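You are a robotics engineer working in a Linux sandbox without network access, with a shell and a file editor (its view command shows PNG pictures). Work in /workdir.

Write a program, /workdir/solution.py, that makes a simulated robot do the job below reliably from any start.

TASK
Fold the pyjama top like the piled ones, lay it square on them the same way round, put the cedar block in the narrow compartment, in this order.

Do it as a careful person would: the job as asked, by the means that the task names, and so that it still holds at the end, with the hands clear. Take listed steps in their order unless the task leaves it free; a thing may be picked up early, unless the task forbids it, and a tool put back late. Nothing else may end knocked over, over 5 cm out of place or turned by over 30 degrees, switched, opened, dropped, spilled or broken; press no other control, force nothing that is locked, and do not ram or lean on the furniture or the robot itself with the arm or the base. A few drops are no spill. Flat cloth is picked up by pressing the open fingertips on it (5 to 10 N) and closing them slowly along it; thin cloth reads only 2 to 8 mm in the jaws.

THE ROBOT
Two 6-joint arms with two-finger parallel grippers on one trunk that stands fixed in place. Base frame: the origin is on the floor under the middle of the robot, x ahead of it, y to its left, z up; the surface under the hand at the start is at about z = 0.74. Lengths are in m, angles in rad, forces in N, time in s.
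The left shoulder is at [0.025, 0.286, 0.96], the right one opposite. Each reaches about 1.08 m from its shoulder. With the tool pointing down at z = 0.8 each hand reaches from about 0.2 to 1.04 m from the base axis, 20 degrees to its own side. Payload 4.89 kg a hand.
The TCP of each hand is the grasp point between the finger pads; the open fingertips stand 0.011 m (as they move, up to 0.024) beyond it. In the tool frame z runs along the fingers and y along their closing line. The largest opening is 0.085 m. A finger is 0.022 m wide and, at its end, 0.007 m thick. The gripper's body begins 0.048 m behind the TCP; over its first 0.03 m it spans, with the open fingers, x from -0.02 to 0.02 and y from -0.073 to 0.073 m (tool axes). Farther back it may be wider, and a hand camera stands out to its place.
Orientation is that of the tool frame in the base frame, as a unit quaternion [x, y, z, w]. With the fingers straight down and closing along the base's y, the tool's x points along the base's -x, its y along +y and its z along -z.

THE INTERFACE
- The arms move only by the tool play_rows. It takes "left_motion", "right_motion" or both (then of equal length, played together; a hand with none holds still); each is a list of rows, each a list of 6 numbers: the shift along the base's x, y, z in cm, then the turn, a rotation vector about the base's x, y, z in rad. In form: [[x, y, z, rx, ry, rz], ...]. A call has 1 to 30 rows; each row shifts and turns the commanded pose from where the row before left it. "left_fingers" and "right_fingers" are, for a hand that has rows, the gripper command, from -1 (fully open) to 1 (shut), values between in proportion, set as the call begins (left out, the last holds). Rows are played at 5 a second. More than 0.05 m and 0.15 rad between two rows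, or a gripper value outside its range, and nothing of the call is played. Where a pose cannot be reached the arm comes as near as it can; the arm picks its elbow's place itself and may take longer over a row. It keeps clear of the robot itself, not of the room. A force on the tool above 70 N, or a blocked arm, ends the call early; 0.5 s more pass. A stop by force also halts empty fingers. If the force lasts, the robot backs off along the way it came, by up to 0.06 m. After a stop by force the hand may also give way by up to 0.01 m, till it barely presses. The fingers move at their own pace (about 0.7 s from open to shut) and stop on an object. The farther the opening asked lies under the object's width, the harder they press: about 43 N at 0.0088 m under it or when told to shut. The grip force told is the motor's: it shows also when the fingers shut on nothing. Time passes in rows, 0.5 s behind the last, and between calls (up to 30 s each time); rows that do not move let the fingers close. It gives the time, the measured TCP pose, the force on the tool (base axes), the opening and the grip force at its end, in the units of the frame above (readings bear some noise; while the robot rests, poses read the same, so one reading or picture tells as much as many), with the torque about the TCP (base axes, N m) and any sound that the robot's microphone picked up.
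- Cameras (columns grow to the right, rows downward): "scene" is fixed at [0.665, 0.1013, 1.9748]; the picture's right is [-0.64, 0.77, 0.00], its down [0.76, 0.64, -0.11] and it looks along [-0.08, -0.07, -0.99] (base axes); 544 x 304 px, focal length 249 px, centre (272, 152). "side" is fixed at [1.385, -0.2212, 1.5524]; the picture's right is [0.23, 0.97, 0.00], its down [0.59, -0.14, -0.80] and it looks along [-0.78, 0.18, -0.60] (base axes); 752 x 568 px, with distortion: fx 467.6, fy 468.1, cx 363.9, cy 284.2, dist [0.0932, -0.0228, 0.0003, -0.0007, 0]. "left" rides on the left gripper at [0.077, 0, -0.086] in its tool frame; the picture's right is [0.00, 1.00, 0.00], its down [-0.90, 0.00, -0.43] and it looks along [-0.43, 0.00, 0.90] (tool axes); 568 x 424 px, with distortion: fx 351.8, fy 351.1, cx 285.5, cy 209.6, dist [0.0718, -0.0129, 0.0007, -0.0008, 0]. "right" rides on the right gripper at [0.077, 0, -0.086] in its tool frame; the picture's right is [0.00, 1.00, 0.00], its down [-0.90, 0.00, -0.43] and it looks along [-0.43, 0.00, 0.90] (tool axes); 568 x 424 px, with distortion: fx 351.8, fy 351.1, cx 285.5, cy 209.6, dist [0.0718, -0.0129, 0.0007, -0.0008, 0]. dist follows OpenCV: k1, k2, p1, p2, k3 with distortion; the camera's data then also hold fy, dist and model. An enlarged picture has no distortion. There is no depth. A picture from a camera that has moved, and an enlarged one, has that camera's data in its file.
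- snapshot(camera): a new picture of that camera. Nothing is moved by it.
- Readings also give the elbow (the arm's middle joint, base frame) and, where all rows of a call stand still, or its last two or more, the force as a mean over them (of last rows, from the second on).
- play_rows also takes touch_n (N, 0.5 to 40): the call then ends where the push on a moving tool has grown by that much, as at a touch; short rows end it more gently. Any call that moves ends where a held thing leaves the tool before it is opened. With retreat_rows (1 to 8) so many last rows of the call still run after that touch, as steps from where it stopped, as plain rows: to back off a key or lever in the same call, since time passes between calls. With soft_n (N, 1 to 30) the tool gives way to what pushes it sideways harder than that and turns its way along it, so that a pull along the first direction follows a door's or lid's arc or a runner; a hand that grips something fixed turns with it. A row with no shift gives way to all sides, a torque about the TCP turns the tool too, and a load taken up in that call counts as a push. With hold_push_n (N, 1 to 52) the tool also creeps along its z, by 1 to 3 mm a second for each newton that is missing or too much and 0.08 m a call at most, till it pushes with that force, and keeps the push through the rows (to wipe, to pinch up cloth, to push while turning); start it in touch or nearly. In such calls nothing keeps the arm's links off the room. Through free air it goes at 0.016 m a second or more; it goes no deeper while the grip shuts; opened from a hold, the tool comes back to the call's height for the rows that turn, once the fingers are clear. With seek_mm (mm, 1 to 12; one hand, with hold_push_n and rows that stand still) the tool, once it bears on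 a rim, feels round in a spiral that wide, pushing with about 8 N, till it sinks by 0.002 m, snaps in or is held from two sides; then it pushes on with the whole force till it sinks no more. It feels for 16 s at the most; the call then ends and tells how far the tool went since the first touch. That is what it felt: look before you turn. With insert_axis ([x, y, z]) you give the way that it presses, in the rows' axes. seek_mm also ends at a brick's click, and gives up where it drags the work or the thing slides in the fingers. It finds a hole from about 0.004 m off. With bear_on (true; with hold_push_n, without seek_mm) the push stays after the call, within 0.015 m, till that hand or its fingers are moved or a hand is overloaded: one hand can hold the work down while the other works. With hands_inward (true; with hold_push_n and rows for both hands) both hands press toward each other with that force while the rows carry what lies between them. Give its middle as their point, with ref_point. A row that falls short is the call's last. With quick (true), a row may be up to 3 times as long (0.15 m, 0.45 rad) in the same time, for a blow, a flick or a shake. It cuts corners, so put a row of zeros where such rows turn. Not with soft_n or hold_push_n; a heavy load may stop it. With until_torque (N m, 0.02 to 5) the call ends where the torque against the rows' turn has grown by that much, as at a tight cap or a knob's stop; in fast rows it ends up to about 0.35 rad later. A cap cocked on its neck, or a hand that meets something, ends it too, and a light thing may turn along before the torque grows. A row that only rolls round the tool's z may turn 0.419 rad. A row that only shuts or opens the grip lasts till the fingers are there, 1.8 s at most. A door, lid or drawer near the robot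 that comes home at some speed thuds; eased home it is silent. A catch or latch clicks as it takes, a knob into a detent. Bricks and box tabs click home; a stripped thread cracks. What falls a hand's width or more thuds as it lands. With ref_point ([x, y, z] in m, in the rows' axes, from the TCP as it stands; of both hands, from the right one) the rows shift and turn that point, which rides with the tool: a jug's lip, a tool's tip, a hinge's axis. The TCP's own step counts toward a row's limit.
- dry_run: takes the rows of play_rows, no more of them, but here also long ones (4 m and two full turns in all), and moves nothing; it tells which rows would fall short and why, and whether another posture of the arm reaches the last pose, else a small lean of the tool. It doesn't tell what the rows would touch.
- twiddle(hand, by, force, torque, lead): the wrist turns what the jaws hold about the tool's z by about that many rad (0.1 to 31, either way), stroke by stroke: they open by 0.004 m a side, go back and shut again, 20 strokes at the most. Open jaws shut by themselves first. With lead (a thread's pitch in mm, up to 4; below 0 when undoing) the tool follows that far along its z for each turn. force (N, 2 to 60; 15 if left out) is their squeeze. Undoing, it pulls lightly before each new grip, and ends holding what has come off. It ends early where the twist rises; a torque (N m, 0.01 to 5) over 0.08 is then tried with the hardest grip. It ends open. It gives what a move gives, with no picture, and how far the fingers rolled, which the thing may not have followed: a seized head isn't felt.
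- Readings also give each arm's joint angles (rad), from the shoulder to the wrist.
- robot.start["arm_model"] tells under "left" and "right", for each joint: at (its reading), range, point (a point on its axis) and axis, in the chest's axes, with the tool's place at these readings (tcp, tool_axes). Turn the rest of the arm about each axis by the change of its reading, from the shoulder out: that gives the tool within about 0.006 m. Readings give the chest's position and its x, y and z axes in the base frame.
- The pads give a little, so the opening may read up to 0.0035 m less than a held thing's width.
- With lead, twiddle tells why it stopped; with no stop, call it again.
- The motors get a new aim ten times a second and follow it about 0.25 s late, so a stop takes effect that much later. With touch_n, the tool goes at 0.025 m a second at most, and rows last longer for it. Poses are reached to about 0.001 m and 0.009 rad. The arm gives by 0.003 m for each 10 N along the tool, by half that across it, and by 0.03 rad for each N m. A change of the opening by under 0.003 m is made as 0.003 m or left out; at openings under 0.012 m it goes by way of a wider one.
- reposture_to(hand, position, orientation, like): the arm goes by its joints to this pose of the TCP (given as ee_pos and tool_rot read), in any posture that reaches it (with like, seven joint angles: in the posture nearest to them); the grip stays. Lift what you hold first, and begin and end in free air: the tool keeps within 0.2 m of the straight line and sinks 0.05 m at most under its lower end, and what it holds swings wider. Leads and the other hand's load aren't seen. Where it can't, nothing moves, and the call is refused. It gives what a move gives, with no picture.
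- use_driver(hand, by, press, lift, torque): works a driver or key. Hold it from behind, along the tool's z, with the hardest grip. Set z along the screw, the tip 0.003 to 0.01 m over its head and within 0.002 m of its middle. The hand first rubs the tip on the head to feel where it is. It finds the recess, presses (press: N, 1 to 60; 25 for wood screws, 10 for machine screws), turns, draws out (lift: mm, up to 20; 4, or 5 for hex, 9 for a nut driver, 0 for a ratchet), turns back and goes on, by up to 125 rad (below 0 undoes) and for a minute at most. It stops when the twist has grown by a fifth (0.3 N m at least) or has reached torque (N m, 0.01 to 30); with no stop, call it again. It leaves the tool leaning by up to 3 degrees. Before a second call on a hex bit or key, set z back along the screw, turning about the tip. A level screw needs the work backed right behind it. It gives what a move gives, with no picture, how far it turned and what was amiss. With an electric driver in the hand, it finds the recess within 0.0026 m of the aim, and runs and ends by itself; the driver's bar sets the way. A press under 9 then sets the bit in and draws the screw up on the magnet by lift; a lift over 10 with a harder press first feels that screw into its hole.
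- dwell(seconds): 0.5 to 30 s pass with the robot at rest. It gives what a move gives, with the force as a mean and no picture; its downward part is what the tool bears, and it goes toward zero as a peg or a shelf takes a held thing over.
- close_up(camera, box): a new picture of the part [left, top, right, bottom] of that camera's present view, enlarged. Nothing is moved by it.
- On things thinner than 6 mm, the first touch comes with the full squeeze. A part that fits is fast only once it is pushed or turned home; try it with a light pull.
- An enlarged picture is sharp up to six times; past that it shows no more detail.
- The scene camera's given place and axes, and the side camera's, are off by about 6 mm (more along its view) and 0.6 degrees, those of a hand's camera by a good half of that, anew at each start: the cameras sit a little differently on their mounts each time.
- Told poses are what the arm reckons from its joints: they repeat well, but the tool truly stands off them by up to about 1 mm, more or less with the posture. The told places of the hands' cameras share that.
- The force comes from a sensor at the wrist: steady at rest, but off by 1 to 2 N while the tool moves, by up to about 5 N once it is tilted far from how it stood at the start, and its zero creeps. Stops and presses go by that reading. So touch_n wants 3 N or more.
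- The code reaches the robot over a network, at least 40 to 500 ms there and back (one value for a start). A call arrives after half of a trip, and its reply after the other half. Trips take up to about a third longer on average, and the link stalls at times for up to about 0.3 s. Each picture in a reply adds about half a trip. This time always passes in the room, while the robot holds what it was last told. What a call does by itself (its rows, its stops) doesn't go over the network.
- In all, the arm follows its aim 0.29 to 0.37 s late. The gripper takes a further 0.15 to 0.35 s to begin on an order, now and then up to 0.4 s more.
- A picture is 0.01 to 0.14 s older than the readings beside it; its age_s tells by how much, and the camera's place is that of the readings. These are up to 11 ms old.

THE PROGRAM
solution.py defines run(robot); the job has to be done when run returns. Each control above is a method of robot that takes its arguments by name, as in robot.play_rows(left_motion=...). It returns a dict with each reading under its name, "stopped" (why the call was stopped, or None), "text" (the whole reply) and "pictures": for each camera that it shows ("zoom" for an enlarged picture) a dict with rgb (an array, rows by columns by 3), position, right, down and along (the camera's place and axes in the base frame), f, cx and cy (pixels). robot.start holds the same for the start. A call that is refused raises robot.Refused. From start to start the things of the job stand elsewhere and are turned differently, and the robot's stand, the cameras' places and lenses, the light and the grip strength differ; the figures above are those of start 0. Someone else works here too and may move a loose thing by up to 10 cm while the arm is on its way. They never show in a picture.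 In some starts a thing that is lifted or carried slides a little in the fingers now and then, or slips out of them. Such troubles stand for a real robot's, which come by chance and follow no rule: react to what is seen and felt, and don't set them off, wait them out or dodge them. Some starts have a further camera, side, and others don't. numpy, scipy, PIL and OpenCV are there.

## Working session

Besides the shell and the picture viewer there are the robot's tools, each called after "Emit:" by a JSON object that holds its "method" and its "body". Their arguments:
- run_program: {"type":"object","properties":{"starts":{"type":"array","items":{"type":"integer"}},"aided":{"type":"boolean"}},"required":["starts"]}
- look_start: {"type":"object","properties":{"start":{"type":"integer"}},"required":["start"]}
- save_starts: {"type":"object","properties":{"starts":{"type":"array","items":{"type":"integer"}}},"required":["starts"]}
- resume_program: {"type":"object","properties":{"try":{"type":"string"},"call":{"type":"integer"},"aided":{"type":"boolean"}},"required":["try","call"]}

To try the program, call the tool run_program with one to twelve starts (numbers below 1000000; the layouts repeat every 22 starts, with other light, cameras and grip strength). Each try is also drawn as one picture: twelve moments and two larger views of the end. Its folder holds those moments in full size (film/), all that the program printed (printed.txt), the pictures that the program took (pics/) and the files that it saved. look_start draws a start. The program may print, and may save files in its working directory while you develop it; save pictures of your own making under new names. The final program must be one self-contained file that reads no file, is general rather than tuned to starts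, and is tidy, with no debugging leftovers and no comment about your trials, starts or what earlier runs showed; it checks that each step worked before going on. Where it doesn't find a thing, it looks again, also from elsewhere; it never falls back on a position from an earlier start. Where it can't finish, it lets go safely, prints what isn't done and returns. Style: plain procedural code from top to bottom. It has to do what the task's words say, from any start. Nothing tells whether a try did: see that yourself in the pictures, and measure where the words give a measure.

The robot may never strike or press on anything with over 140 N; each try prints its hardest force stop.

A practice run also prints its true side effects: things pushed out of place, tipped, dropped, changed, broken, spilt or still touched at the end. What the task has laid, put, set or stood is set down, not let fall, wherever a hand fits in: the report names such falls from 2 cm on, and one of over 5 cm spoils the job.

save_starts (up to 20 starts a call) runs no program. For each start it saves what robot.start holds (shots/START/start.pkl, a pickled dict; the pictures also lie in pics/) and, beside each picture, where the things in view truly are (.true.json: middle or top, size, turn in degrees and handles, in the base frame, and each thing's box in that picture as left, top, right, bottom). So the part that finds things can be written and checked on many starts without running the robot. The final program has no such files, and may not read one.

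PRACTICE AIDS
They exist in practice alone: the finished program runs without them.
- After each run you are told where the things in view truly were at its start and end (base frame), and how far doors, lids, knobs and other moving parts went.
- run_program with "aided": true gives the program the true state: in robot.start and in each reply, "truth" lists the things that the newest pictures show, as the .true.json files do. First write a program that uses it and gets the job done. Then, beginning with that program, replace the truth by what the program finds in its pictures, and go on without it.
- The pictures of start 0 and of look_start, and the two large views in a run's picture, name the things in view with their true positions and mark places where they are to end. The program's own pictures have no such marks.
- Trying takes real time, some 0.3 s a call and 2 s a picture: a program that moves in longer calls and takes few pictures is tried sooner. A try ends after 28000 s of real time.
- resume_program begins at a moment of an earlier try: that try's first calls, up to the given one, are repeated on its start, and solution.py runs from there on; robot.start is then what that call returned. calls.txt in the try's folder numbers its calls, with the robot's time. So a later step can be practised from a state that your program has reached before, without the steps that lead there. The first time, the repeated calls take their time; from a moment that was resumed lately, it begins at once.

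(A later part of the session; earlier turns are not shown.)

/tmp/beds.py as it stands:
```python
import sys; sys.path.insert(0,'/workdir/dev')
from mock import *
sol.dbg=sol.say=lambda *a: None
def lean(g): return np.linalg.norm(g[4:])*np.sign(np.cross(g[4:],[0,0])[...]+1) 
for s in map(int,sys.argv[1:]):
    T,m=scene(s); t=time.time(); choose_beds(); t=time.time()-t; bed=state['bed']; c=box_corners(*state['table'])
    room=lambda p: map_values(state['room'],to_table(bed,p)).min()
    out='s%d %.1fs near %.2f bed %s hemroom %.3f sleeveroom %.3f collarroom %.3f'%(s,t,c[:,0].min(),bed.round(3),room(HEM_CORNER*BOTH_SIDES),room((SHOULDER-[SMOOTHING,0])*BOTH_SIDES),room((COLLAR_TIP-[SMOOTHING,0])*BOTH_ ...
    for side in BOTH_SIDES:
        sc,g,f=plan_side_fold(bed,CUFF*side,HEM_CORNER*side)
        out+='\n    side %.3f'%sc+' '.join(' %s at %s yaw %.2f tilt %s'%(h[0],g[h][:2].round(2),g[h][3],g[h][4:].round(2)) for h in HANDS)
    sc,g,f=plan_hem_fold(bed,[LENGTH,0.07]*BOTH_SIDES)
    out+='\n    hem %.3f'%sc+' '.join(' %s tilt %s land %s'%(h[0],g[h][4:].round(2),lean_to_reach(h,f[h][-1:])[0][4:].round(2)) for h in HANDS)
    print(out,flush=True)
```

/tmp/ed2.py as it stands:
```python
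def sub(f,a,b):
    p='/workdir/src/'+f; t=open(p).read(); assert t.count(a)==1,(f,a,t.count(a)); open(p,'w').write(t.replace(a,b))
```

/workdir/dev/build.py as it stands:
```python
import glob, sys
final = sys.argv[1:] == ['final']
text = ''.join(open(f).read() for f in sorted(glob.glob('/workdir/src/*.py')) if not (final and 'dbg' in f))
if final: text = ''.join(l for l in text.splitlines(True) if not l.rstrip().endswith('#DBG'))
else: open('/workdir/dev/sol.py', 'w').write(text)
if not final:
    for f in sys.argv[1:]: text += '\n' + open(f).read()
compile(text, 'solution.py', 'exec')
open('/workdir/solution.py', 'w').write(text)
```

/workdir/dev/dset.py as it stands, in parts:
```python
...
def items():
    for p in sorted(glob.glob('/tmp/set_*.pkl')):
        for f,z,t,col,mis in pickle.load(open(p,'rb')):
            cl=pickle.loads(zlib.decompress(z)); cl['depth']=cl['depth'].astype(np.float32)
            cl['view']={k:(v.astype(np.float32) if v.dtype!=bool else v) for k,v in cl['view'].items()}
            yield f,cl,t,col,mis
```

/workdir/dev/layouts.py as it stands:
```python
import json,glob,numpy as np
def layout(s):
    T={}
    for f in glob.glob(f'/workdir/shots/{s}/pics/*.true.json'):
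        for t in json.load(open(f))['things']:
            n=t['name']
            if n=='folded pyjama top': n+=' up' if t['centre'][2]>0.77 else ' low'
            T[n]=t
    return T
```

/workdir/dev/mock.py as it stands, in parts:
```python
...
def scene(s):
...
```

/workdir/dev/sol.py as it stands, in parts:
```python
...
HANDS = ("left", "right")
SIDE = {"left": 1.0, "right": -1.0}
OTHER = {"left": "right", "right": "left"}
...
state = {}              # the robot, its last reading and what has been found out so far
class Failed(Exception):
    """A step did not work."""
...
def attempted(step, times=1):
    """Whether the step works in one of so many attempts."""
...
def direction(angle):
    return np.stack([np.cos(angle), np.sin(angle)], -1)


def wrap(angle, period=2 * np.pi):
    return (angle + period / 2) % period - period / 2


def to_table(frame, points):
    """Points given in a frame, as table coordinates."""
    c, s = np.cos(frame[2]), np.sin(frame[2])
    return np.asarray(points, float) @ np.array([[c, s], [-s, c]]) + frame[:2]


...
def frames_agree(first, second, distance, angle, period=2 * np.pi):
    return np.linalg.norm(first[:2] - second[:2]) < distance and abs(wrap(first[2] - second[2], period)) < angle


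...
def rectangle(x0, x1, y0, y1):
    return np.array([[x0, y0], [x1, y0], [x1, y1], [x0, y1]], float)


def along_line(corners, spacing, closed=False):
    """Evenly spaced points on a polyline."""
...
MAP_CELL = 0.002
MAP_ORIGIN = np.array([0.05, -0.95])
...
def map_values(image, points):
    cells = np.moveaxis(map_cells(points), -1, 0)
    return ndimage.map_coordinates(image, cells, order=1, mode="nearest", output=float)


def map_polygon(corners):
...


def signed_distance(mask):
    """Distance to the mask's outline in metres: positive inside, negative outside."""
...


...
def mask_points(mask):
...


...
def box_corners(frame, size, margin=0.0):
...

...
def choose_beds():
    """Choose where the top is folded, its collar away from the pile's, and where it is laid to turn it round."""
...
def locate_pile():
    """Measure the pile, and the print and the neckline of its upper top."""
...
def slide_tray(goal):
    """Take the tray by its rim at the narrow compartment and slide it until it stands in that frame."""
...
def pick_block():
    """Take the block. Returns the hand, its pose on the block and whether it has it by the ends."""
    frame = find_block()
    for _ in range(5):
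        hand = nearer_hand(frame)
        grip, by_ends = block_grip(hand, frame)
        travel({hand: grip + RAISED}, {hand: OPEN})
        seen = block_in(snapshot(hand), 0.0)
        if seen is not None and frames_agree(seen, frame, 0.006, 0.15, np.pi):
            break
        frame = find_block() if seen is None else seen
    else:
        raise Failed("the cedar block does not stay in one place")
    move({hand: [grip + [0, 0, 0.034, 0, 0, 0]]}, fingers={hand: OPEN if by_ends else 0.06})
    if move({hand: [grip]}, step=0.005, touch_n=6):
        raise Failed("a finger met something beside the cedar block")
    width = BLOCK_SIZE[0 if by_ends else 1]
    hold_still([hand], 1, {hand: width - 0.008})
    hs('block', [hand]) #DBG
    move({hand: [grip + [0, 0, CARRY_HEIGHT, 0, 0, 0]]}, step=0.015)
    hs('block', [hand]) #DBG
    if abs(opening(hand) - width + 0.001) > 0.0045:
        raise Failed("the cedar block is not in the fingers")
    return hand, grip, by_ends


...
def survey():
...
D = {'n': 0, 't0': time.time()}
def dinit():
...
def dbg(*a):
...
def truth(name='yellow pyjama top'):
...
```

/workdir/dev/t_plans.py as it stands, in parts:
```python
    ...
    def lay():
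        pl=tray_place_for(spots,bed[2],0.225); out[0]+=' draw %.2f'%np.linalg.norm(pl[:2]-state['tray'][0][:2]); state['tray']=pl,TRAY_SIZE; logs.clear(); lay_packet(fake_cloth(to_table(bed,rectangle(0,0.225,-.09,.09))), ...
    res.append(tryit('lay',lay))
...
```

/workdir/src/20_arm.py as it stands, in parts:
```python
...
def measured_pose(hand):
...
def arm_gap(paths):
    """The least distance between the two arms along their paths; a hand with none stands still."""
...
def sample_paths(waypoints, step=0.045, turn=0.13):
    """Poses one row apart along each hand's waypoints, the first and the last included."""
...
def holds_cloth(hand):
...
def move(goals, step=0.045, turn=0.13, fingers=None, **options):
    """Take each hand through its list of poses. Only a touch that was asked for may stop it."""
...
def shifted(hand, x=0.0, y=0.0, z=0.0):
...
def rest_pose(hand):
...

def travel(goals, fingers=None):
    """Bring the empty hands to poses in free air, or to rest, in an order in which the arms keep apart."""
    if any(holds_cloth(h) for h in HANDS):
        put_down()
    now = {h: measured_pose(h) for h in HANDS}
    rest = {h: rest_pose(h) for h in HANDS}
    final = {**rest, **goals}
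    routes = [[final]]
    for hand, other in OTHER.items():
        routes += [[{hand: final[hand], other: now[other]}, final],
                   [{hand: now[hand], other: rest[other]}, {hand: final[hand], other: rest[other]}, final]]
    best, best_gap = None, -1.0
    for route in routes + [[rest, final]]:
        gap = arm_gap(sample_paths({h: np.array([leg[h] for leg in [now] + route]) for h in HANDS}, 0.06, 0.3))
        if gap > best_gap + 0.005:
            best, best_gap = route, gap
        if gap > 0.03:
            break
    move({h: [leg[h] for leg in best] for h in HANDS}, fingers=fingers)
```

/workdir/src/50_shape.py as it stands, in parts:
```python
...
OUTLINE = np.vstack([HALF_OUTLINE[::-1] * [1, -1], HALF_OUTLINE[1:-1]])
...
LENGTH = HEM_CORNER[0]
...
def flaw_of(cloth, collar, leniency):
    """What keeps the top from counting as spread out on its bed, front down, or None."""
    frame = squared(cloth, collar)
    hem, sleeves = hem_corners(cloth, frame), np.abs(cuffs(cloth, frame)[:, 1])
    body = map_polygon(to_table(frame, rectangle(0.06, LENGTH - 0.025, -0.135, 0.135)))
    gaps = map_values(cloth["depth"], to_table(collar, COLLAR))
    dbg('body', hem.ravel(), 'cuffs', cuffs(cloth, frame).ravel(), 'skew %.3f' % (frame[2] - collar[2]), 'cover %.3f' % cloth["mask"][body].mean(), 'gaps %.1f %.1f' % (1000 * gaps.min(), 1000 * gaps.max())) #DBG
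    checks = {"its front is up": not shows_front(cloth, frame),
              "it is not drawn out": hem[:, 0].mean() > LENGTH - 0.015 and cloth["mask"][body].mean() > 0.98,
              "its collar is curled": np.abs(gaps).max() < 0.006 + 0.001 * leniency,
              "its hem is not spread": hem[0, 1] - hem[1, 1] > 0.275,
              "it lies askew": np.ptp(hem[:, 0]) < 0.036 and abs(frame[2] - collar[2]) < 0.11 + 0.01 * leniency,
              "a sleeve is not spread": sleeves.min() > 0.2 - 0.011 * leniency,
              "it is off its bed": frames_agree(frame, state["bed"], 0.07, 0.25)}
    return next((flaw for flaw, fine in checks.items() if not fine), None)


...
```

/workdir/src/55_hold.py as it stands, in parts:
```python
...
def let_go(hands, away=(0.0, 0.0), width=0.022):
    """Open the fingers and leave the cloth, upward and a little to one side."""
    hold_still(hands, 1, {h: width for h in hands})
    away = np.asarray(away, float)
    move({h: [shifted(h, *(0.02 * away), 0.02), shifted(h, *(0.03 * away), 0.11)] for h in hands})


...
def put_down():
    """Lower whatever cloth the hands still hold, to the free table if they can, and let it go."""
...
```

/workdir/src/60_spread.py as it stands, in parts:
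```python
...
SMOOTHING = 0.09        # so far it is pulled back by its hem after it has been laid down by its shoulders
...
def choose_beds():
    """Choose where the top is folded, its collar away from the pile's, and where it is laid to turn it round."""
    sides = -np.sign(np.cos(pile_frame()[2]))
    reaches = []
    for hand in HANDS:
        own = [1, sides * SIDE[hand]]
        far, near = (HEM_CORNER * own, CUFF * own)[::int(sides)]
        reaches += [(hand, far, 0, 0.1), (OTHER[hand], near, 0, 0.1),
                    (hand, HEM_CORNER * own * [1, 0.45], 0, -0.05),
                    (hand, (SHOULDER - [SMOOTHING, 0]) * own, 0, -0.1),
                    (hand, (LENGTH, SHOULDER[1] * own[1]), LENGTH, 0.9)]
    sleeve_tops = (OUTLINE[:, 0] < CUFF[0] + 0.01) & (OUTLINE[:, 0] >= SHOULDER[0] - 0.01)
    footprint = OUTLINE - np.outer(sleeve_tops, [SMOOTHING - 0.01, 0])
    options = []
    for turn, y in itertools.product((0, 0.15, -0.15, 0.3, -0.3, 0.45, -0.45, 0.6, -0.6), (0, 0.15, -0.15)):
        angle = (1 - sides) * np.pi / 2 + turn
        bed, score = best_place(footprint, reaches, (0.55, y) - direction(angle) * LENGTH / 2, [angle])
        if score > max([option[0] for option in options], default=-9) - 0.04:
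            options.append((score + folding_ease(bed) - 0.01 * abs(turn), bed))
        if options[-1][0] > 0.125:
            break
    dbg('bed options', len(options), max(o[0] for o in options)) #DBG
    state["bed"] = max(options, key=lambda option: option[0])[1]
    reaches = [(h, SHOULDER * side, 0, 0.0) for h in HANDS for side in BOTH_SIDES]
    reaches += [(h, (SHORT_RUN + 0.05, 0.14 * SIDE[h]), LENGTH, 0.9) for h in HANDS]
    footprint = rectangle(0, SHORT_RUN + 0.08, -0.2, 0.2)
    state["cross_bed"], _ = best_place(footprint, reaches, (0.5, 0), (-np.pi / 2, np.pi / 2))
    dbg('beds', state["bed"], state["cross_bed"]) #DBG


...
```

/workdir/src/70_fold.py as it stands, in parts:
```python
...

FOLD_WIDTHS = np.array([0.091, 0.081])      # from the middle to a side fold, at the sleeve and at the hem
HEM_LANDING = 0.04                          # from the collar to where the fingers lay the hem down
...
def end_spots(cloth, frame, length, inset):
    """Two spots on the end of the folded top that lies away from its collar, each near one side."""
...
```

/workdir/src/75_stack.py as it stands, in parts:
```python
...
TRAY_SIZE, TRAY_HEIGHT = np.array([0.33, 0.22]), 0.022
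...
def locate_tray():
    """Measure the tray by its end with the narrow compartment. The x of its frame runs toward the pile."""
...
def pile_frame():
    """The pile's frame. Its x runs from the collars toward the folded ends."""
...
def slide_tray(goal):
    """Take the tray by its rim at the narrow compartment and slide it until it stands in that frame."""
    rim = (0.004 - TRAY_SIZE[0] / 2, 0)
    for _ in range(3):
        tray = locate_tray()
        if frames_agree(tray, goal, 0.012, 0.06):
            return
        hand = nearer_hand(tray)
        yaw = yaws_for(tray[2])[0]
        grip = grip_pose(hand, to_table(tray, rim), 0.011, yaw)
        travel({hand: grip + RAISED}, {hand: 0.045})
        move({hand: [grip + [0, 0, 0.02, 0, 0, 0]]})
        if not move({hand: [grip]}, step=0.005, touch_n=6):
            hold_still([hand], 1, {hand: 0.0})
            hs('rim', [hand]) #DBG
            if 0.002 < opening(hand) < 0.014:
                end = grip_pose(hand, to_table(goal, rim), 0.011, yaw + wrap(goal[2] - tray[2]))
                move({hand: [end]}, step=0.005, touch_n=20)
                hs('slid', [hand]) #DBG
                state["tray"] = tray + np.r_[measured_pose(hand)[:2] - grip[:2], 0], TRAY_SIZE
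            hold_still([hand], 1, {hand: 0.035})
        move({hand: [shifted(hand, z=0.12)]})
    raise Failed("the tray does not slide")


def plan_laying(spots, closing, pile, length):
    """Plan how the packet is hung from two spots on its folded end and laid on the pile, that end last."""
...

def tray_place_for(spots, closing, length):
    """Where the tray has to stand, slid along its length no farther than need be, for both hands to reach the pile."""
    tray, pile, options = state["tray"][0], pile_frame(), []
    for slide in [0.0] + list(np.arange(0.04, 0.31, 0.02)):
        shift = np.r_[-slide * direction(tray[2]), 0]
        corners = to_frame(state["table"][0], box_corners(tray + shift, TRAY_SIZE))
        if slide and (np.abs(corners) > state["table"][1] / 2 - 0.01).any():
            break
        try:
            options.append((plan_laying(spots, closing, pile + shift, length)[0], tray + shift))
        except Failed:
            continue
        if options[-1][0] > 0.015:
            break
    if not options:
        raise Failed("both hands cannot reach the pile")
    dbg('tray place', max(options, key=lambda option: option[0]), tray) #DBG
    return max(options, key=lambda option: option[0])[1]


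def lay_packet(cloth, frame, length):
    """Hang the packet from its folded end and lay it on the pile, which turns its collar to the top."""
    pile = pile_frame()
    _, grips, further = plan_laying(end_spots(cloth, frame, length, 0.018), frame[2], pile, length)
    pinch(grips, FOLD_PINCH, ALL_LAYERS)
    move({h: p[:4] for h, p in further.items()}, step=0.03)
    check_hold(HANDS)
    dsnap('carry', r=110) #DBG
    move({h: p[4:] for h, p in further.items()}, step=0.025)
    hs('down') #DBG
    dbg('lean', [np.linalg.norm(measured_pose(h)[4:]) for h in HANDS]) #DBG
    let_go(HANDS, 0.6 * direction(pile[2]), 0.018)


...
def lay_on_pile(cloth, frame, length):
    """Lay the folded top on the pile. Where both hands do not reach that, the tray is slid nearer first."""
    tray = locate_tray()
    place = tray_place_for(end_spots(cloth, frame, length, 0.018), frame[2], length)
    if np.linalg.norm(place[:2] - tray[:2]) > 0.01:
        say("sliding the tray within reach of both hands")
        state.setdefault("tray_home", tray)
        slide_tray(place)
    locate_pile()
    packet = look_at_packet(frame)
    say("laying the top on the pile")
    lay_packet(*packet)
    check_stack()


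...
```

```bash
cd /workdir; cp -r src /tmp/src_027; cat /tmp/ed2.py; cat > /tmp/e1.py <<'E'
import sys; sys.path.insert(0,'/tmp')
from ed2 import sub
import re
t=open('/workdir/src/75_stack.py').read()
old=t[t.index('def tray_place_for'):t.index('def lay_packet')]
sub('75_stack.py',old,'''def laying_ease(spots, closing, pile, length):
    """The lowest score of the laying for a pile that lies in this frame, or somewhat off it."""
    offsets = [[x, np.copysign(0.01, pile[1]), 0] for x in (0.01, -0.01)]
    try:
        return min(plan_laying(spots, closing, pile + offset, length)[0] for offset in offsets)
    except Failed:
        return -1.0


def tray_place_for(cloth, frame, length):
    """Where the tray has to stand, slid over free table no farther than need be, for both hands to reach the pile."""
    tray, pile, spots = state["tray"][0], pile_frame(), end_spots(cloth, frame, length, 0.018)
    taken = (cloth["depth"] > -0.035) | map_polygon(box_corners(*state["block"], -0.004))
    taken |= ~map_polygon(box_corners(*state["table"], -0.01))
    taken &= ~map_polygon(box_corners(tray, TRAY_SIZE, 0.003))
    way = direction(wrap(tray[2], np.pi))
    slides = itertools.product(0.02 * np.arange(-5, 25), 0.03 * np.arange(7))
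    options = [(-0.5, None)]
    for nearer, inward in sorted(slides, key=lambda slide: abs(slide[0]) + 2 * slide[1]):
        shift = np.r_[-nearer * way - [0, np.copysign(inward, tray[1])], 0]
        swept = np.vstack([box_corners(place, TRAY_SIZE) for place in (tray, tray + shift)])
        if not taken[map_polygon(cv2.convexHull(swept.astype(np.float32))[:, 0])].any():
            options.append((laying_ease(spots, frame[2], pile + shift, length), tray + shift))
        if options[-1][0] > 0.024:
            break
    score, place = max(options, key=lambda option: option[0])
    if place is None:
        raise Failed("both hands cannot reach the pile")
    dbg('tray place', score, place, tray, len(options)) #DBG
    return place


''')
sub('75_stack.py','place = tray_place_for(end_spots(cloth, frame, length, 0.018), frame[2], length)','place = tray_place_for(cloth, frame, length)')
sub('75_stack.py','''    for _ in range(3):
        tray = locate_tray()
        if frames_agree(tray, goal, 0.012, 0.06):''','''    for _ in range(5):
        tray = locate_tray()
        if frames_agree(tray, goal, 0.012, 0.06):''')
sub('70_fold.py','np.array([0.091, 0.081])     ','np.array([0.0925, 0.082])    ')
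sub('60_spread.py','''    footprint = OUTLINE - np.outer(sleeve_tops, [SMOOTHING - 0.01, 0])
''','''    footprint = OUTLINE - np.outer(sleeve_tops, [SMOOTHING - 0.01, 0]) + np.outer(OUTLINE[:, 0] == LENGTH, [0.025, 0])
''')
sub('50_shape.py','''              "it is off its bed": frames_agree(frame, state["bed"], 0.07, 0.25)}''','''              "it is off its bed": frames_agree(frame, state["bed"], 0.07, 0.25),
              "its hem hangs over": map_values(state["room"], to_table(frame, hem)).min() > 0.006}''')
t=open('/workdir/src/20_arm.py').read()
old=t[t.index('def travel'):]
sub('20_arm.py',old,'''def route_to(goals):
    """Poses by which the hands come to their goals, or to rest, in an order in which the arms keep apart."""
    now = {h: measured_pose(h) for h in HANDS}
    rest = {h: rest_pose(h) for h in HANDS}
    final = {**rest, **goals}
    routes = [[final]]
    for hand, other in OTHER.items():
        routes += [[{hand: final[hand], other: now[other]}, final],
                   [{hand: now[hand], other: rest[other]}, {hand: final[hand], other: rest[other]}, final]]
    best, best_gap = None, -1.0
    for route in routes + [[rest, final]]:
        gap = arm_gap(sample_paths({h: np.array([leg[h] for leg in [now] + route]) for h in HANDS}, 0.06, 0.3))
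        if gap > best_gap + 0.005:
            best, best_gap = route, gap
        if gap > 0.03:
            break
    return {h: [leg[h] for leg in best] for h in HANDS}


def part_hands():
    """Free arms that hinder each other: each hand in turn rises and goes toward its own side."""
    for hand in 2 * HANDS:
        attempted(lambda: move({hand: [shifted(hand, y=0.05 * SIDE[hand], z=0.04)]}))


def travel(goals, fingers=None):
    """Bring the empty hands to poses in free air. A hand that has no goal goes to rest."""
    if any(holds_cloth(h) for h in HANDS):
        put_down()
    if not attempted(lambda: move(route_to(goals), fingers=fingers)):
        part_hands()
        move(route_to(goals), fingers=fingers)
''')
sub('55_hold.py','''    move({h: [shifted(h, *(0.02 * away), 0.02), shifted(h, *(0.03 * away), 0.11)] for h in hands})
''','''    rise = {h: [shifted(h, *(0.02 * away), 0.02), shifted(h, *(0.03 * away), 0.11)] for h in hands}
    if not attempted(lambda: move(rise)):
        part_hands()
''')
E
python3 /tmp/e1.py && python3 dev/build.py && sed -i 's/pl=tray_place_for(spots,bed\[2\],0.225)/pl=tray_place_for(fake_cloth(to_table(bed,rectangle(0,0.225,-.09,.09))),bed,0.225)/; s/out\[0\]+=. draw %.2f.%np.linalg.norm(pl\[:2\]-state\[.tray.\]\[0\]\[:2\])/out[0]+=" draw %s"%(pl[:2]-state["tray"][0][:2]).round(2)/' dev/t_plans.py; cat dev/plans.sh; python3 /tmp/beds.py 20 21 15 14 13 2>&1 | grep -v "side 0"
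```

```text
def sub(f,a,b):
    p='/workdir/src/'+f; t=open(p).read(); assert t.count(a)==1,(f,a,t.count(a)); open(p,'w').write(t.replace(a,b))
cd /workdir; (python3 dev/t_plans.py 0 1 2 3 4 5 6 7 8 9 > /tmp/a.txt 2>&1 &  python3 dev/t_plans.py 10 11 12 13 14 15 16 17 18 19 > /tmp/b.txt 2>&1; wait); cat /tmp/a.txt /tmp/b.txt | sed -e 's/ m0\.[0-9]*//g' -e 's/ |//g' -e 's/ 0\.\([0-9][0-9]\)/ .\1/g' | paste - - | tr -s ' \t' ' '
s20 0.7s near 0.41 bed [0.863 0.    3.142] hemroom 0.036 sleeveroom 0.109 collarroom 0.216
    hem 0.034 l tilt [-0. -0.] land [-0.1   0.27]  r tilt [ 0. -0.] land [0.1  0.27]
s21 0.7s near 0.42 bed [0.875 0.    3.142] hemroom 0.040 sleeveroom 0.117 collarroom 0.216
    hem 0.034 l tilt [-0. -0.] land [-0.12  0.24]  r tilt [ 0. -0.] land [0.12 0.24]
s15 1.0s near 0.37 bed [ 0.838 -0.05   3.142] hemroom 0.053 sleeveroom 0.118 collarroom 0.209
    hem 0.034 l tilt [-0. -0.] land [-0.11  0.3 ]  r tilt [ 0. -0.] land [0.04 0.4 ]
s14 0.7s near 0.31 bed [ 0.813 -0.025  3.142] hemroom 0.082 sleeveroom 0.137 collarroom 0.180
    hem 0.034 l tilt [-0. -0.] land [-0.06  0.39]  r tilt [ 0. -0.] land [0.02 0.45]
s13 0.1s near 0.26 bed [ 0.775 -0.075  3.142] hemroom 0.096 sleeveroom 0.149 collarroom 0.164
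    hem 0.034 l tilt [-0. -0.] land [-0.04  0.43]  r tilt [ 0. -0.] land [0.  0.5]
```

```bash
cd /workdir; sed -i 's/0 1 2 3 4 5 6 7 8 9 >/0 1 2 3 4 5 6 7 8 9 20 21 >/' dev/plans.sh; time bash dev/plans.sh
```

```text
0.2s s0 near .21 pile [0.78 .33 .09] bed [ .76 -0.1 3.14] room .067 cross [ 0.5 0. -1.57] draw [-0.1 -0.01] resh .03 cross .02 crossF .02 bedF -0.10 smooth .03 hem .04 s0 .04 s1 .04 fh .03 lay .03
0.5s s1 near .27 pile [ .87 .28 -0.05] bed [ .76 -0.12 3.14] room .058 cross [ .53 0. -1.57] draw [-0.14 .01] resh .03 cross .02 crossF .02 bedF -0.10 smooth .03 hem .03 s0 .04 s1 .04 fh .03 lay .03
0.1s s2 near .26 pile [0.82 .34 .14] bed [ .78 -0.1 3.14] room .067 cross [ .53 0. -1.57] draw [-0.14 -0.01] resh .03 cross .02 crossF .02 bedF -0.10 smooth .03 hem .04 s0 .04 s1 .04 fh .03 lay .03
0.2s s3 near .21 pile [ .77 .29 -0.07] bed [ .76 -0.12 3.14] room .062 cross [ 0.5 0. -1.57] draw [-0.02 0. ] resh .03 cross .02 crossF .02 bedF -0.10 smooth .03 hem .03 s0 .04 s1 .04 fh .03 lay .03
3.7s s4 near .31 pile [ 0.5 -0.38 3.07] bed [ .41 .08 -0.15] room .007 cross [ .58 -0.02 1.57] draw [0. 0.] resh .03 cross .02 crossF .03 bedF -0.10 smooth .03 hem .04 s0 -0.00 s1 .04 fh .03 lay .03
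0.1s s5 near .21 pile [0.81 .44 .07] bed [0.76 0. 3.14] room .081 cross [ 0.5 0. -1.57] draw [-0.2 -0.04] resh .03 cross .02 crossF .02 bedF -0.10 smooth .03 hem .04 s0 .04 s1 .04 fh .03 lay .03
0.1s s6 near .31 pile [ .91 .37 -0.07] bed [ .81 -0.02 3.14] room .060 cross [ .58 .03 -1.57] draw [-0.28 .03] resh .03 cross .02 crossF .02 bedF -0.10 smooth .03 hem .03 s0 .04 s1 .04 fh .03 lay .03
0.2s s7 near .21 pile [0.77 .28 .03] bed [ .76 -0.12 3.14] room .060 cross [ 0.5 0. -1.57] draw [-0.04 -0. ] resh .03 cross .02 crossF .02 bedF -0.10 smooth .03 hem .03 s0 .04 s1 .04 fh .03 lay .03
2.7s s8 near .21 pile [ 0.4 -0.29 -3.12] bed [ .35 .13 -0.3 ] room .040 cross [0.5 0. 1.57] draw [0.06 0. ] resh .03 cross -0.01 crossF .03 bedF -0.11 smooth .03 hem .04 s0 .03 s1 .04 fh .03 lay .03
1.5s s9 near .21 pile [ .78 .23 -0.05] bed [ .76 -0.17 3.29] room .071 cross [ 0.5 0. -1.57] draw [0. 0.] resh .03 cross .03 crossF .02 bedF -0.10 smooth .03 hem .04 s0 .03 s1 .04 fh .03 lay .03
0.7s s20 near .41 pile [1.02 .38 .07] bed [0.86 0. 3.14] room .018 cross [ .66 .08 -1.57] draw [-0.36 -0.03] resh .03 cross .02 crossF .02 bedF -0.10 smooth .03 hem .04 s0 .04 s1 .04 fh .03 lay .03
0.7s s21 near .42 pile [ 1.01 .38 -0.07] bed [0.88 0. 3.14] room .035 cross [ .68 .08 -1.57] draw [-0.34 -0.01] resh .03 cross .02 crossF .02 bedF -0.10 smooth .03 hem .04 s0 .04 s1 .04 fh .03 lay .03
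0.9s s10 near .31 pile [0.9 .29 .05] bed [ .81 -0.1 3.29] room .038 cross [ .58 .03 -1.57] draw [-0.18 -0.01] resh .03 cross .03 crossF .02 bedF -0.10 smooth .03 hem .04 s0 .04 s1 .04 fh .03 lay .03
0.6s s11 near .21 pile [ .39 -0.48 3.07] bed [ .34 -0.02 .15] room .032 cross [0.5 0. 1.57] draw [0.08 .08] resh .03 cross .03 crossF .02 bedF -0.10 smooth .03 hem .04 s0 .04 s1 .04 fh .03 lay .03
0.1s s12 near .21 pile [0.76 .34 0. ] bed [ .76 -0.07 3.14] room .062 cross [ 0.5 0. -1.57] draw [-0.08 0. ] resh .03 cross .02 crossF .02 bedF -0.10 smooth .03 hem .03 s0 .04 s1 .04 fh .03 lay .03
0.1s s13 near .26 pile [ .86 .34 -0.05] bed [ .78 -0.07 3.14] room .066 cross [ .53 0. -1.57] draw [-0.18 .01] resh .03 cross .02 crossF .02 bedF -0.10 smooth .03 hem .04 s0 .04 s1 .04 fh .03 lay .03
0.7s s14 near .31 pile [0.9 .38 .02] bed [ .81 -0.02 3.14] room .050 cross [ .58 .03 -1.57] draw [-0.26 0. ] resh .03 cross .02 crossF .02 bedF -0.10 smooth .03 hem .03 s0 .04 s1 .04 fh .03 lay .03
1.0s s15 near .37 pile [0.94 .34 .07] bed [ .84 -0.05 3.14] room .027 cross [ .63 .08 -1.57] draw [-0.26 -0.02] resh .03 cross .02 crossF .02 bedF -0.10 smooth .03 hem .04 s0 .04 s1 .04 fh .03 lay .03
1.9s s16 near .26 pile [ .48 -0.34 -3.05] bed [ .36 .08 -0.15] room .015 cross [0.53 0. 1.57] draw [0. 0.] resh .03 cross .02 crossF .03 bedF -0.10 smooth .03 hem .04 s0 .03 s1 .04 fh .03 lay .03
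0.1s s17 near .26 pile [0.86 .33 0. ] bed [ .78 -0.07 3.14] room .060 cross [ .53 0. -1.57] draw [-0.18 .01] resh .03 cross .02 crossF .02 bedF -0.10 smooth .03 hem .04 s0 .04 s1 .04 fh .03 lay .03
0.7s s18 near .25 pile [ 0.4 -0.48 -3.14] bed [ .34 -0.02 .15] room .034 cross [0.5 0. 1.57] draw [0.1 .09] resh .03 cross .03 crossF .02 bedF -0.10 smooth .03 hem .04 s0 .04 s1 .04 fh .03 lay .03
12.8s s19 near .46 pile [ .64 -0.33 -3.04] bed [0.5 .03 0. ] room -0.048 cross [ .69 -0.07 1.57] draw [0. 0.] resh .03 cross .02 crossF .02 bedF -0.10 smooth .03 hem .04 s0 -0.06 s1 -0.05 fh -0.01 lay .03
real	0m53.754s
user	1m31.936s
sys	0m0.201s
```

```bash
cd /workdir; cat > /tmp/bo.py <<'E'
import sys; sys.path.insert(0,'/workdir/dev')
from mock import *
sol.dbg=sol.say=lambda *a: None
fe=sol.folding_ease; bp=sol.best_place; last=[0]
def bp2(*a,**k):
    r=bp(*a,**k); last[0]=r[1]; return r
def fe2(bed):
    r=fe(bed); print('  bed',bed.round(3),'place %.3f fold %.3f sum %.3f'%(last[0],r,last[0]+r),'room %.3f'%min(map_values(state['room'],to_table(bed,along_line(OUTLINE,0.01,True))).min(),map_values(state['room'],to_table(bed,along_line(OUTLINE[(OUTLINE[:,0]>0.04)&(OUTLINE[:,0]<0.12)]-[0.08,0],0.01))).min())); return r
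sol.best_place=bp2; sol.folding_ease=fe2
for s in map(int,sys.argv[1:]):
    T,m=scene(s); print(s); choose_beds(); print(state['bed'])
E
python3 /tmp/bo.py 4 19; grep -h "beds" runs/02[345]_start{4,26,48,70}/log.txt 2>/dev/null
```

```text
4
  bed [0.4   0.025 0.   ] place 0.089 fold -0.045 sum 0.044 room 0.042
  bed [0.4   0.025 0.   ] place 0.087 fold -0.045 sum 0.042 room 0.042
  bed [0.4   0.025 0.   ] place 0.085 fold -0.045 sum 0.041 room 0.042
  bed [0.388 0.    0.15 ] place 0.059 fold 0.016 sum 0.075 room 0.022
  bed [0.388 0.    0.15 ] place 0.057 fold 0.016 sum 0.073 room 0.022
  bed [0.388 0.    0.15 ] place 0.055 fold 0.016 sum 0.071 room 0.022
  bed [ 0.413  0.075 -0.15 ] place 0.093 fold -0.015 sum 0.079 room 0.047
  bed [ 0.413  0.075 -0.15 ] place 0.092 fold -0.015 sum 0.077 room 0.047
  bed [ 0.413  0.075 -0.15 ] place 0.089 fold -0.015 sum 0.075 room 0.047
  bed [ 0.438  0.1   -0.3  ] place 0.060 fold -0.031 sum 0.029 room 0.053
  bed [ 0.438  0.1   -0.3  ] place 0.059 fold -0.031 sum 0.028 room 0.053
  bed [ 0.438  0.1   -0.3  ] place 0.057 fold -0.031 sum 0.026 room 0.053
[ 0.4125  0.075  -0.15  ]
19
  bed [0.5   0.025 0.   ] place -0.098 fold -0.070 sum -0.168 room 0.002
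  bed [0.5   0.025 0.   ] place -0.099 fold -0.070 sum -0.169 room 0.002
  bed [0.5   0.025 0.   ] place -0.100 fold -0.070 sum -0.170 room 0.002
  bed [0.525 0.025 0.15 ] place -0.198 fold -0.081 sum -0.278 room 0.010
  bed [0.525 0.025 0.15 ] place -0.198 fold -0.081 sum -0.279 room 0.010
  bed [0.525 0.025 0.15 ] place -0.200 fold -0.081 sum -0.281 room 0.010
  bed [ 0.525  0.1   -0.15 ] place -0.114 fold -0.145 sum -0.259 room 0.011
  bed [ 0.525  0.1   -0.15 ] place -0.114 fold -0.145 sum -0.259 room 0.011
  bed [ 0.525  0.1   -0.15 ] place -0.117 fold -0.145 sum -0.261 room 0.011
  bed [ 0.538  0.125 -0.3  ] place -0.157 fold -1.000 sum -1.157 room 0.005
  bed [ 0.538  0.125 -0.3  ] place -0.158 fold -1.000 sum -1.158 room 0.005
  bed [ 0.538  0.125 -0.3  ] place -0.160 fold -1.000 sum -1.160 room 0.005
  bed [ 0.563  0.15  -0.45 ] place -0.198 fold -1.000 sum -1.198 room 0.011
  bed [ 0.563  0.15  -0.45 ] place -0.199 fold -1.000 sum -1.199 room 0.011
  bed [ 0.563  0.15  -0.45 ] place -0.201 fold -1.000 sum -1.201 room 0.011
[0.5   0.025 0.   ]
[  48  22.7] beds [ 0.4125  0.075  -0.15  ] [ 0.575  -0.025   1.5708]
[  58  21.9] beds [ 0.4125  0.075  -0.15  ] [ 0.575  -0.025   1.5708]
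```

```bash
cd /workdir; cat > dev/e_tray2.py <<'E'
def fake_cloth(poly):
    mask=map_polygon(poly); depth=cv2.GaussianBlur(signed_distance(mask),(0,0),0.8); points=mask_points(mask)
    contour=max(cv2.findContours(mask.astype(np.uint8),cv2.RETR_EXTERNAL,cv2.CHAIN_APPROX_NONE)[0],key=len)
    return {'mask':mask,'depth':depth,'points':points,'centre':points.mean(0),'outline':MAP_ORIGIN+MAP_CELL*contour[:,0,::-1]}
def run(robot):
    state.clear()
    state.update(robot=robot, reading=robot.start, mounts={}, table_tint={}, shut={h: False for h in HANDS})
    dinit()
    survey()
    tr = lambda: dbg([(t['centre'], t['yaw']) for n in ('linen tray', 'folded pyjama top', 'cedar block') for t in truth(n)])
    tr()
    bed = state['bed']
    home = locate_tray()
    place = tray_place_for(fake_cloth(to_table(bed, rectangle(0, 0.22, -.09, .09))), bed, 0.22)
    if D['start'] == 5: place = home + [-0.1, -0.16, 0]
    if D['start'] == 18: place = home + [0.02, 0.15, 0]
    slide_tray(place); locate_pile(); tr()
    slide_tray(home); locate_pile(); tr()
    travel({})
E
python3 dev/build.py dev/e_tray2.py
```

```text
(no output)
```

Emit:
{"method": "run_program", "body": {"starts": [5,11,18,20,21], "aided": true}}

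```text
start 5: the program ran to its end; ended at 89 s after 57 calls; force stops 0; side effects: none; picture: runs/029_start5/film.png
truly, at the start (base frame, m): yellow pyjama top middle [0.535, -0.409, 0.775], its own corners (two of the hem, then the upper outer ends) [[0.608, -0.414, 0.742], [0.55, -0.411, 0.741], [0.5, -0.317, 0.745], [0.595, -0.474, 0.741]], the middle of its top edge [0.438, -0.383, 0.742], 18% lying open; cedar block middle [0.768, 0.628, 0.751], turned 125.0 degrees; narrow compartment top [0.641, 0.433, 0.746], turned 93.0 degrees; folded pyjama top middle [0.809, 0.438, 0.777], turned 94.0 degrees; linen tray middle [0.766, 0.439, 0.751], turned 93.0 degrees; folded pyjama top middle [0.796, 0.443, 0.756], turned 92.0 degrees
truly, at the end (base frame, m): yellow pyjama top middle [0.535, -0.409, 0.775], its own corners (two of the hem, then the upper outer ends) [[0.608, -0.414, 0.742], [0.55, -0.411, 0.741], [0.5, -0.317, 0.745], [0.595, -0.474, 0.741]], the middle of its top edge [0.438, -0.383, 0.742], 18% lying open; cedar block middle [0.768, 0.628, 0.751], turned 125.0 degrees; narrow compartment top [0.644, 0.432, 0.746], turned 92.0 degrees

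start 11: the program ran to its end; ended at 80 s after 55 calls; force stops 0; side effects: none; picture: runs/029_start11/film.png
truly, at the start (base frame, m): yellow pyjama top middle [0.676, 0.383, 0.775], its own corners (two of the hem, then the upper outer ends) [[0.604, 0.394, 0.742], [0.661, 0.387, 0.741], [0.705, 0.289, 0.745], [0.621, 0.453, 0.741]], the middle of its top edge [0.771, 0.351, 0.742], 19% lying open; cedar block middle [0.413, -0.663, 0.751], turned 157.0 degrees; narrow compartment top [0.555, -0.489, 0.746], turned -94.0 degrees
truly, at the end (base frame, m): yellow pyjama top middle [0.676, 0.383, 0.775], its own corners (two of the hem, then the upper outer ends) [[0.604, 0.394, 0.742], [0.661, 0.387, 0.741], [0.705, 0.289, 0.745], [0.621, 0.453, 0.741]], the middle of its top edge [0.771, 0.351, 0.742], 19% lying open; cedar block middle [0.413, -0.663, 0.751], turned 157.0 degrees; narrow compartment top [0.556, -0.487, 0.746], turned -95.0 degrees; folded pyjama top middle [0.389, -0.468, 0.777], turned -94.0 degrees; folded pyjama top middle [0.399, -0.481, 0.756], turned -97.0 degrees; linen tray middle [0.432, -0.476, 0.751], turned -95.0 degrees

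start 18: the program ran to its end; ended at 87 s after 56 calls; force stops 0; side effects: none; picture: runs/029_start18/film.png
truly, at the start (base frame, m): yellow pyjama top middle [0.693, 0.375, 0.775], its own corners (two of the hem, then the upper outer ends) [[0.624, 0.397, 0.742], [0.679, 0.381, 0.741], [0.706, 0.277, 0.745], [0.65, 0.453, 0.741]], the middle of its top edge [0.782, 0.328, 0.742], 19% lying open; cedar block middle [0.48, -0.673, 0.751], turned -16.0 degrees; narrow compartment top [0.565, -0.49, 0.746], turned -91.0 degrees; folded pyjama top middle [0.397, -0.484, 0.777], turned -90.0 degrees; folded pyjama top middle [0.407, -0.492, 0.756], turned -92.0 degrees; linen tray middle [0.441, -0.488, 0.751], turned -91.0 degrees
truly, at the end (base frame, m): yellow pyjama top middle [0.693, 0.375, 0.775], its own corners (two of the hem, then the upper outer ends) [[0.624, 0.397, 0.742], [0.679, 0.381, 0.741], [0.706, 0.277, 0.745], [0.65, 0.453, 0.741]], the middle of its top edge [0.782, 0.328, 0.742], 19% lying open; cedar block middle [0.48, -0.673, 0.751], turned -16.0 degrees; narrow compartment top [0.561, -0.488, 0.746], turned -91.0 degrees; folded pyjama top middle [0.393, -0.481, 0.777], turned -90.0 degrees; folded pyjama top middle [0.404, -0.49, 0.756], turned -93.0 degrees; linen tray middle [0.437, -0.485, 0.751], turned -91.0 degrees

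start 20: the program ran to its end; ended at 96 s after 59 calls; force stops 0; side effects: none; picture: runs/029_start20/film.png
truly, at the start (base frame, m): yellow pyjama top middle [0.812, -0.466, 0.775], its own corners (two of the hem, then the upper outer ends) [[0.879, -0.495, 0.742], [0.825, -0.473, 0.741], [0.809, -0.367, 0.745], [0.847, -0.547, 0.741]], the middle of its top edge [0.729, -0.409, 0.742], 19% lying open; cedar block middle [0.931, 0.582, 0.751], turned -46.0 degrees; narrow compartment top [0.85, 0.373, 0.746], turned 94.0 degrees; linen tray middle [0.974, 0.382, 0.751], turned 94.0 degrees
truly, at the end (base frame, m): yellow pyjama top middle [0.812, -0.466, 0.775], its own corners (two of the hem, then the upper outer ends) [[0.879, -0.495, 0.742], [0.825, -0.473, 0.741], [0.809, -0.367, 0.745], [0.847, -0.547, 0.741]], the middle of its top edge [0.729, -0.409, 0.742], 19% lying open; cedar block middle [0.931, 0.582, 0.751], turned -46.0 degrees; narrow compartment top [0.85, 0.373, 0.746], turned 94.0 degrees

start 21: the program ran to its end; ended at 110 s after 59 calls; force stops 0; side effects: none; picture: runs/029_start21/film.png
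truly, at the start (base frame, m): yellow pyjama top middle [0.821, -0.473, 0.775], its own corners (two of the hem, then the upper outer ends) [[0.893, -0.46, 0.742], [0.837, -0.471, 0.741], [0.763, -0.393, 0.745], [0.896, -0.521, 0.741]], the middle of its top edge [0.721, -0.473, 0.742], 18% lying open; cedar block middle [0.888, 0.561, 0.751], turned -40.0 degrees; narrow compartment top [0.844, 0.388, 0.746], turned 86.0 degrees
truly, at the end (base frame, m): yellow pyjama top middle [0.821, -0.473, 0.775], its own corners (two of the hem, then the upper outer ends) [[0.893, -0.46, 0.742], [0.837, -0.471, 0.741], [0.763, -0.393, 0.745], [0.896, -0.521, 0.741]], the middle of its top edge [0.721, -0.473, 0.742], 18% lying open; cedar block middle [0.888, 0.561, 0.751], turned -40.0 degrees; narrow compartment top [0.848, 0.387, 0.746], turned 85.0 degrees
```

```bash
cd /workdir; for s in 5 11 18 20 21; do echo == $s; grep -v "mount\|table\|agree\|grips\|bed" runs/029_start$s/log.txt | cut -c1-260 | grep -v "\] fit"; done
```

```text
== 5
[  35  23.4] tray [0.7658 0.44   0.051 ] 92.91998110144898 pile [0.8088 0.4377 0.0802] 94.59656976642563 (array([ 0.0563, -0.0087]), 0.0024319999999999997) [-0.061 -0.001]
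[  35  23.4] [([0.766, 0.439, 0.751], 93.0), ([0.809, 0.438, 0.777], 94.0), ([0.796, 0.443, 0.756], 92.0), ([0.768, 0.628, 0.751], 125.0)]
[  40  25.8] tray place 0.03291068476215153 [0.566  0.3999 0.0497] [0.7657 0.4399 0.0497] 45
[  51  37.1] rim l z10.6 w5.9 F[-0.8, 0.3, 0.4]
[  68  46.4] slid l z10.7 w5.9 F[0.8, 2.5, -0.2]
[  81  55.9] tray [0.6675 0.2818 0.0563] 93.22682501182965 pile [0.7109 0.2808 0.0941] 95.39255723779812 (array([ 0.0563, -0.0082]), 0.0026) [-0.061 -0.001]
[  81  55.9] [([0.668, 0.282, 0.751], 94.0), ([0.712, 0.282, 0.777], 95.0), ([0.698, 0.286, 0.756], 92.0), ([0.768, 0.628, 0.751], 125.0)]
[  92  66.0] rim l z10.2 w5.9 F[-1.2, 0.1, 0.4]
[ 110  75.3] slid l z10.4 w5.9 F[0.1, -1.9, 0.0]
[ 122  85.2] tray [0.7686 0.438  0.0381] 92.18325470786128 pile [0.8118 0.4349 0.0658] 93.76941150348347 (array([ 0.0563, -0.0086]), 0.002472) [-0.061 -0.001]
[ 122  85.2] [([0.769, 0.438, 0.751], 92.0), ([0.812, 0.436, 0.777], 93.0), ([0.799, 0.441, 0.756], 91.0), ([0.768, 0.628, 0.751], 125.0)]
== 11
[  33  21.1] tray [ 0.432  -0.4781  3.0622] 265.45070954350496 pile [ 0.3874 -0.4711  3.094 ] 267.2708106890118 (array([ 0.0571, -0.0089]), 0.002864) [-0.0595 -0.0025]
[  34  21.1] [([0.431, -0.479, 0.751], -94.0), ([0.388, -0.472, 0.777], -93.0), ([0.398, -0.484, 0.756], -96.0), ([0.413, -0.663, 0.751], 157.0)]
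[  44  23.8] tray place 0.026909232398574286 [ 0.512  -0.3944  3.0618] [ 0.4322 -0.478   3.0618] 29
[  58  39.4] rim r z11.4 w5.9 F[0.8, -0.9, 0.7]
[  69  45.0] slid r z11.6 w5.9 F[-1.3, -1.9, 0.6]
[  80  53.7] tray [ 0.5112 -0.3946  3.0626] 265.4741073493002 pile [ 0.4663 -0.3873  3.0978] 267.4899068936312 (array([ 0.0577, -0.0104]), 0.002712) [-0.061 -0.001]
[  80  53.7] [([0.51, -0.395, 0.751], -94.0), ([0.467, -0.389, 0.777], -93.0), ([0.477, -0.4, 0.756], -96.0), ([0.413, -0.663, 0.751], 157.0)]
[  93  63.9] rim r z10.8 w5.9 F[0.5, 0.0, 1.1]
[ 103  69.3] slid r z10.6 w5.9 F[2.1, 1.8, 0.8]
[ 117  78.2] tray [ 0.4333 -0.4748  3.0471] 264.5875776707091 pile [ 0.3891 -0.4672  3.0772] 266.3107017280066 (array([ 0.057 , -0.0089]), 0.002868) [-0.0595 -0.001 ]
[ 117  78.2] [([0.432, -0.476, 0.751], -95.0), ([0.389, -0.468, 0.777], -94.0), ([0.399, -0.481, 0.756], -97.0), ([0.413, -0.663, 0.751], 157.0)]
== 18
[  32  20.7] tray [ 0.4392 -0.4881  3.1284] 269.2435575285374 pile [ 0.3952 -0.484   3.1557] -89.19097043200136 (array([ 0.0567, -0.0087]), 0.002852) [-0.0595 -0.0025]
[  33  20.7] [([0.441, -0.488, 0.751], -91.0), ([0.397, -0.484, 0.777], -90.0), ([0.407, -0.492, 0.756], -92.0), ([0.48, -0.673, 0.751], -16.0)]
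[  45  23.4] tray place 0.027956383977946555 [ 0.5192 -0.3691  3.1284] [ 0.4392 -0.4881  3.1284] 41
[  61  41.4] rim r z11.1 w6.1 F[2.5, 0.0, 1.2]
[  76  49.0] slid r z11.3 w6.1 F[-0.4, -1.9, 0.9]
[  86  57.5] tray [ 0.456  -0.343   3.1416] -89.9993016188671 pile [ 0.4107 -0.3399  3.1698] -88.38125781406154 (array([ 0.057 , -0.0099]), 0.0026839999999999998) [-0.0595 -0.0025]
[  86  57.5] [([0.456, -0.342, 0.751], -90.0), ([0.412, -0.339, 0.777], -89.0), ([0.423, -0.347, 0.756], -91.0), ([0.48, -0.673, 0.751], -16.0)]
[  98  69.5] rim r z10.9 w6.1 F[0.3, 0.9, 1.2]
[ 111  76.3] slid r z11.0 w6.1 F[-0.4, 2.8, 0.2]
[ 124  85.1] tray [ 0.4356 -0.4853  3.1169] 268.5855993984959 pile [ 0.3913 -0.4813  3.1421] -89.97285188367746 (array([ 0.0568, -0.0089]), 0.002864) [-0.0595 -0.0025]
[ 124  85.1] [([0.437, -0.485, 0.751], -91.0), ([0.393, -0.481, 0.777], -90.0), ([0.404, -0.49, 0.756], -93.0), ([0.48, -0.673, 0.751], -16.0)]
== 20
[  33  20.4] tray [0.9711 0.3805 0.0698] 93.99682232352738 pile [1.0125 0.3783 0.1027] 95.88390938493345 (array([ 0.0584, -0.0075]), 0.0024879999999999998) [-0.0595 -0.001 ]
[  34  20.4] [([0.974, 0.382, 0.751], 94.0), ([1.018, 0.382, 0.777], 95.0), ([1.004, 0.386, 0.756], 93.0), ([0.931, 0.582, 0.751], -46.0)]
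[  38  22.9] tray place 0.03371681469282042 [0.612  0.3557 0.0704] [0.9711 0.381  0.0704] 71
[  47  32.8] rim l z10.4 w6.0 F[0.9, 0.2, 0.8]
[  76  49.5] slid l z10.4 w6.0 F[1.3, 2.3, 1.0]
[  88  58.0] tray [0.613  0.3583 0.0693] 93.97225700305137 pile [0.657  0.357  0.1079] 96.18443916997283 (array([ 0.057 , -0.0078]), 0.0027919999999999998) [-0.061 -0.001]
[  88  58.0] [([0.615, 0.36, 0.751], 94.0), ([0.659, 0.36, 0.777], 95.0), ([0.645, 0.363, 0.756], 93.0), ([0.931, 0.582, 0.751], -46.0)]
[  97  67.6] rim l z10.6 w6.0 F[0.5, 0.4, 0.7]
[ 130  84.2] slid l z10.7 w6.0 F[-3.1, 0.7, 0.6]
[ 140  92.5] tray [0.9712 0.3801 0.0714] 94.08854605355123 pile [1.0135 0.3779 0.1043] 95.97878581863498 (array([ 0.0578, -0.0075]), 0.002552) [-0.0595 -0.001 ]
[ 140  92.5] [([0.974, 0.381, 0.751], 94.0), ([1.018, 0.381, 0.777], 95.0), ([1.004, 0.385, 0.756], 93.0), ([0.931, 0.582, 0.751], -46.0)]
== 21
[  39  26.0] tray [ 0.9685  0.3777 -0.0799] 85.4236164792885 pile [ 1.0101  0.3703 -0.0461] 87.36122971884224 (array([ 0.0587, -0.0075]), 0.002384) [-0.0595 -0.001 ]
[  40  26.0] [([0.968, 0.379, 0.751], 86.0), ([1.012, 0.372, 0.777], 87.0), ([1.002, 0.384, 0.756], 84.0), ([0.888, 0.561, 0.751], -40.0)]
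[  45  28.9] tray place 0.03371681469282042 [ 0.6294  0.3751 -0.0813] [ 0.9683  0.3775 -0.0813] 79
[  56  40.8] rim l z11.5 w6.1 F[0.7, 0.5, -0.1]
[  85  57.0] slid l z11.6 w6.1 F[3.0, 0.8, 0.8]
[  99  67.6] tray [ 0.6313  0.3767 -0.0841] 85.18192245804148 pile [ 0.6752  0.3688 -0.0453] 87.40471977805034 (array([ 0.057 , -0.0079]), 0.002652) [-0.061 -0.001]
[  99  67.6] [([0.63, 0.378, 0.751], 85.0), ([0.673, 0.371, 0.777], 87.0), ([0.664, 0.383, 0.756], 84.0), ([0.888, 0.561, 0.751], -40.0)]
[ 112  79.2] rim l z10.9 w6.1 F[0.1, 0.0, 0.1]
[ 144  95.4] slid l z10.9 w6.1 F[-2.4, 1.2, 0.9]
[ 157 105.5] tray [ 0.9726  0.3761 -0.0863] 85.05300420358728 pile [ 1.0143  0.3681 -0.0522] 87.0090627879532 (array([ 0.0584, -0.0078]), 0.00246) [-0.0595 -0.001 ]
[ 157 105.5] [([0.972, 0.377, 0.751], 85.0), ([1.016, 0.37, 0.777], 86.0), ([1.006, 0.382, 0.756], 84.0), ([0.888, 0.561, 0.751], -40.0)]
```

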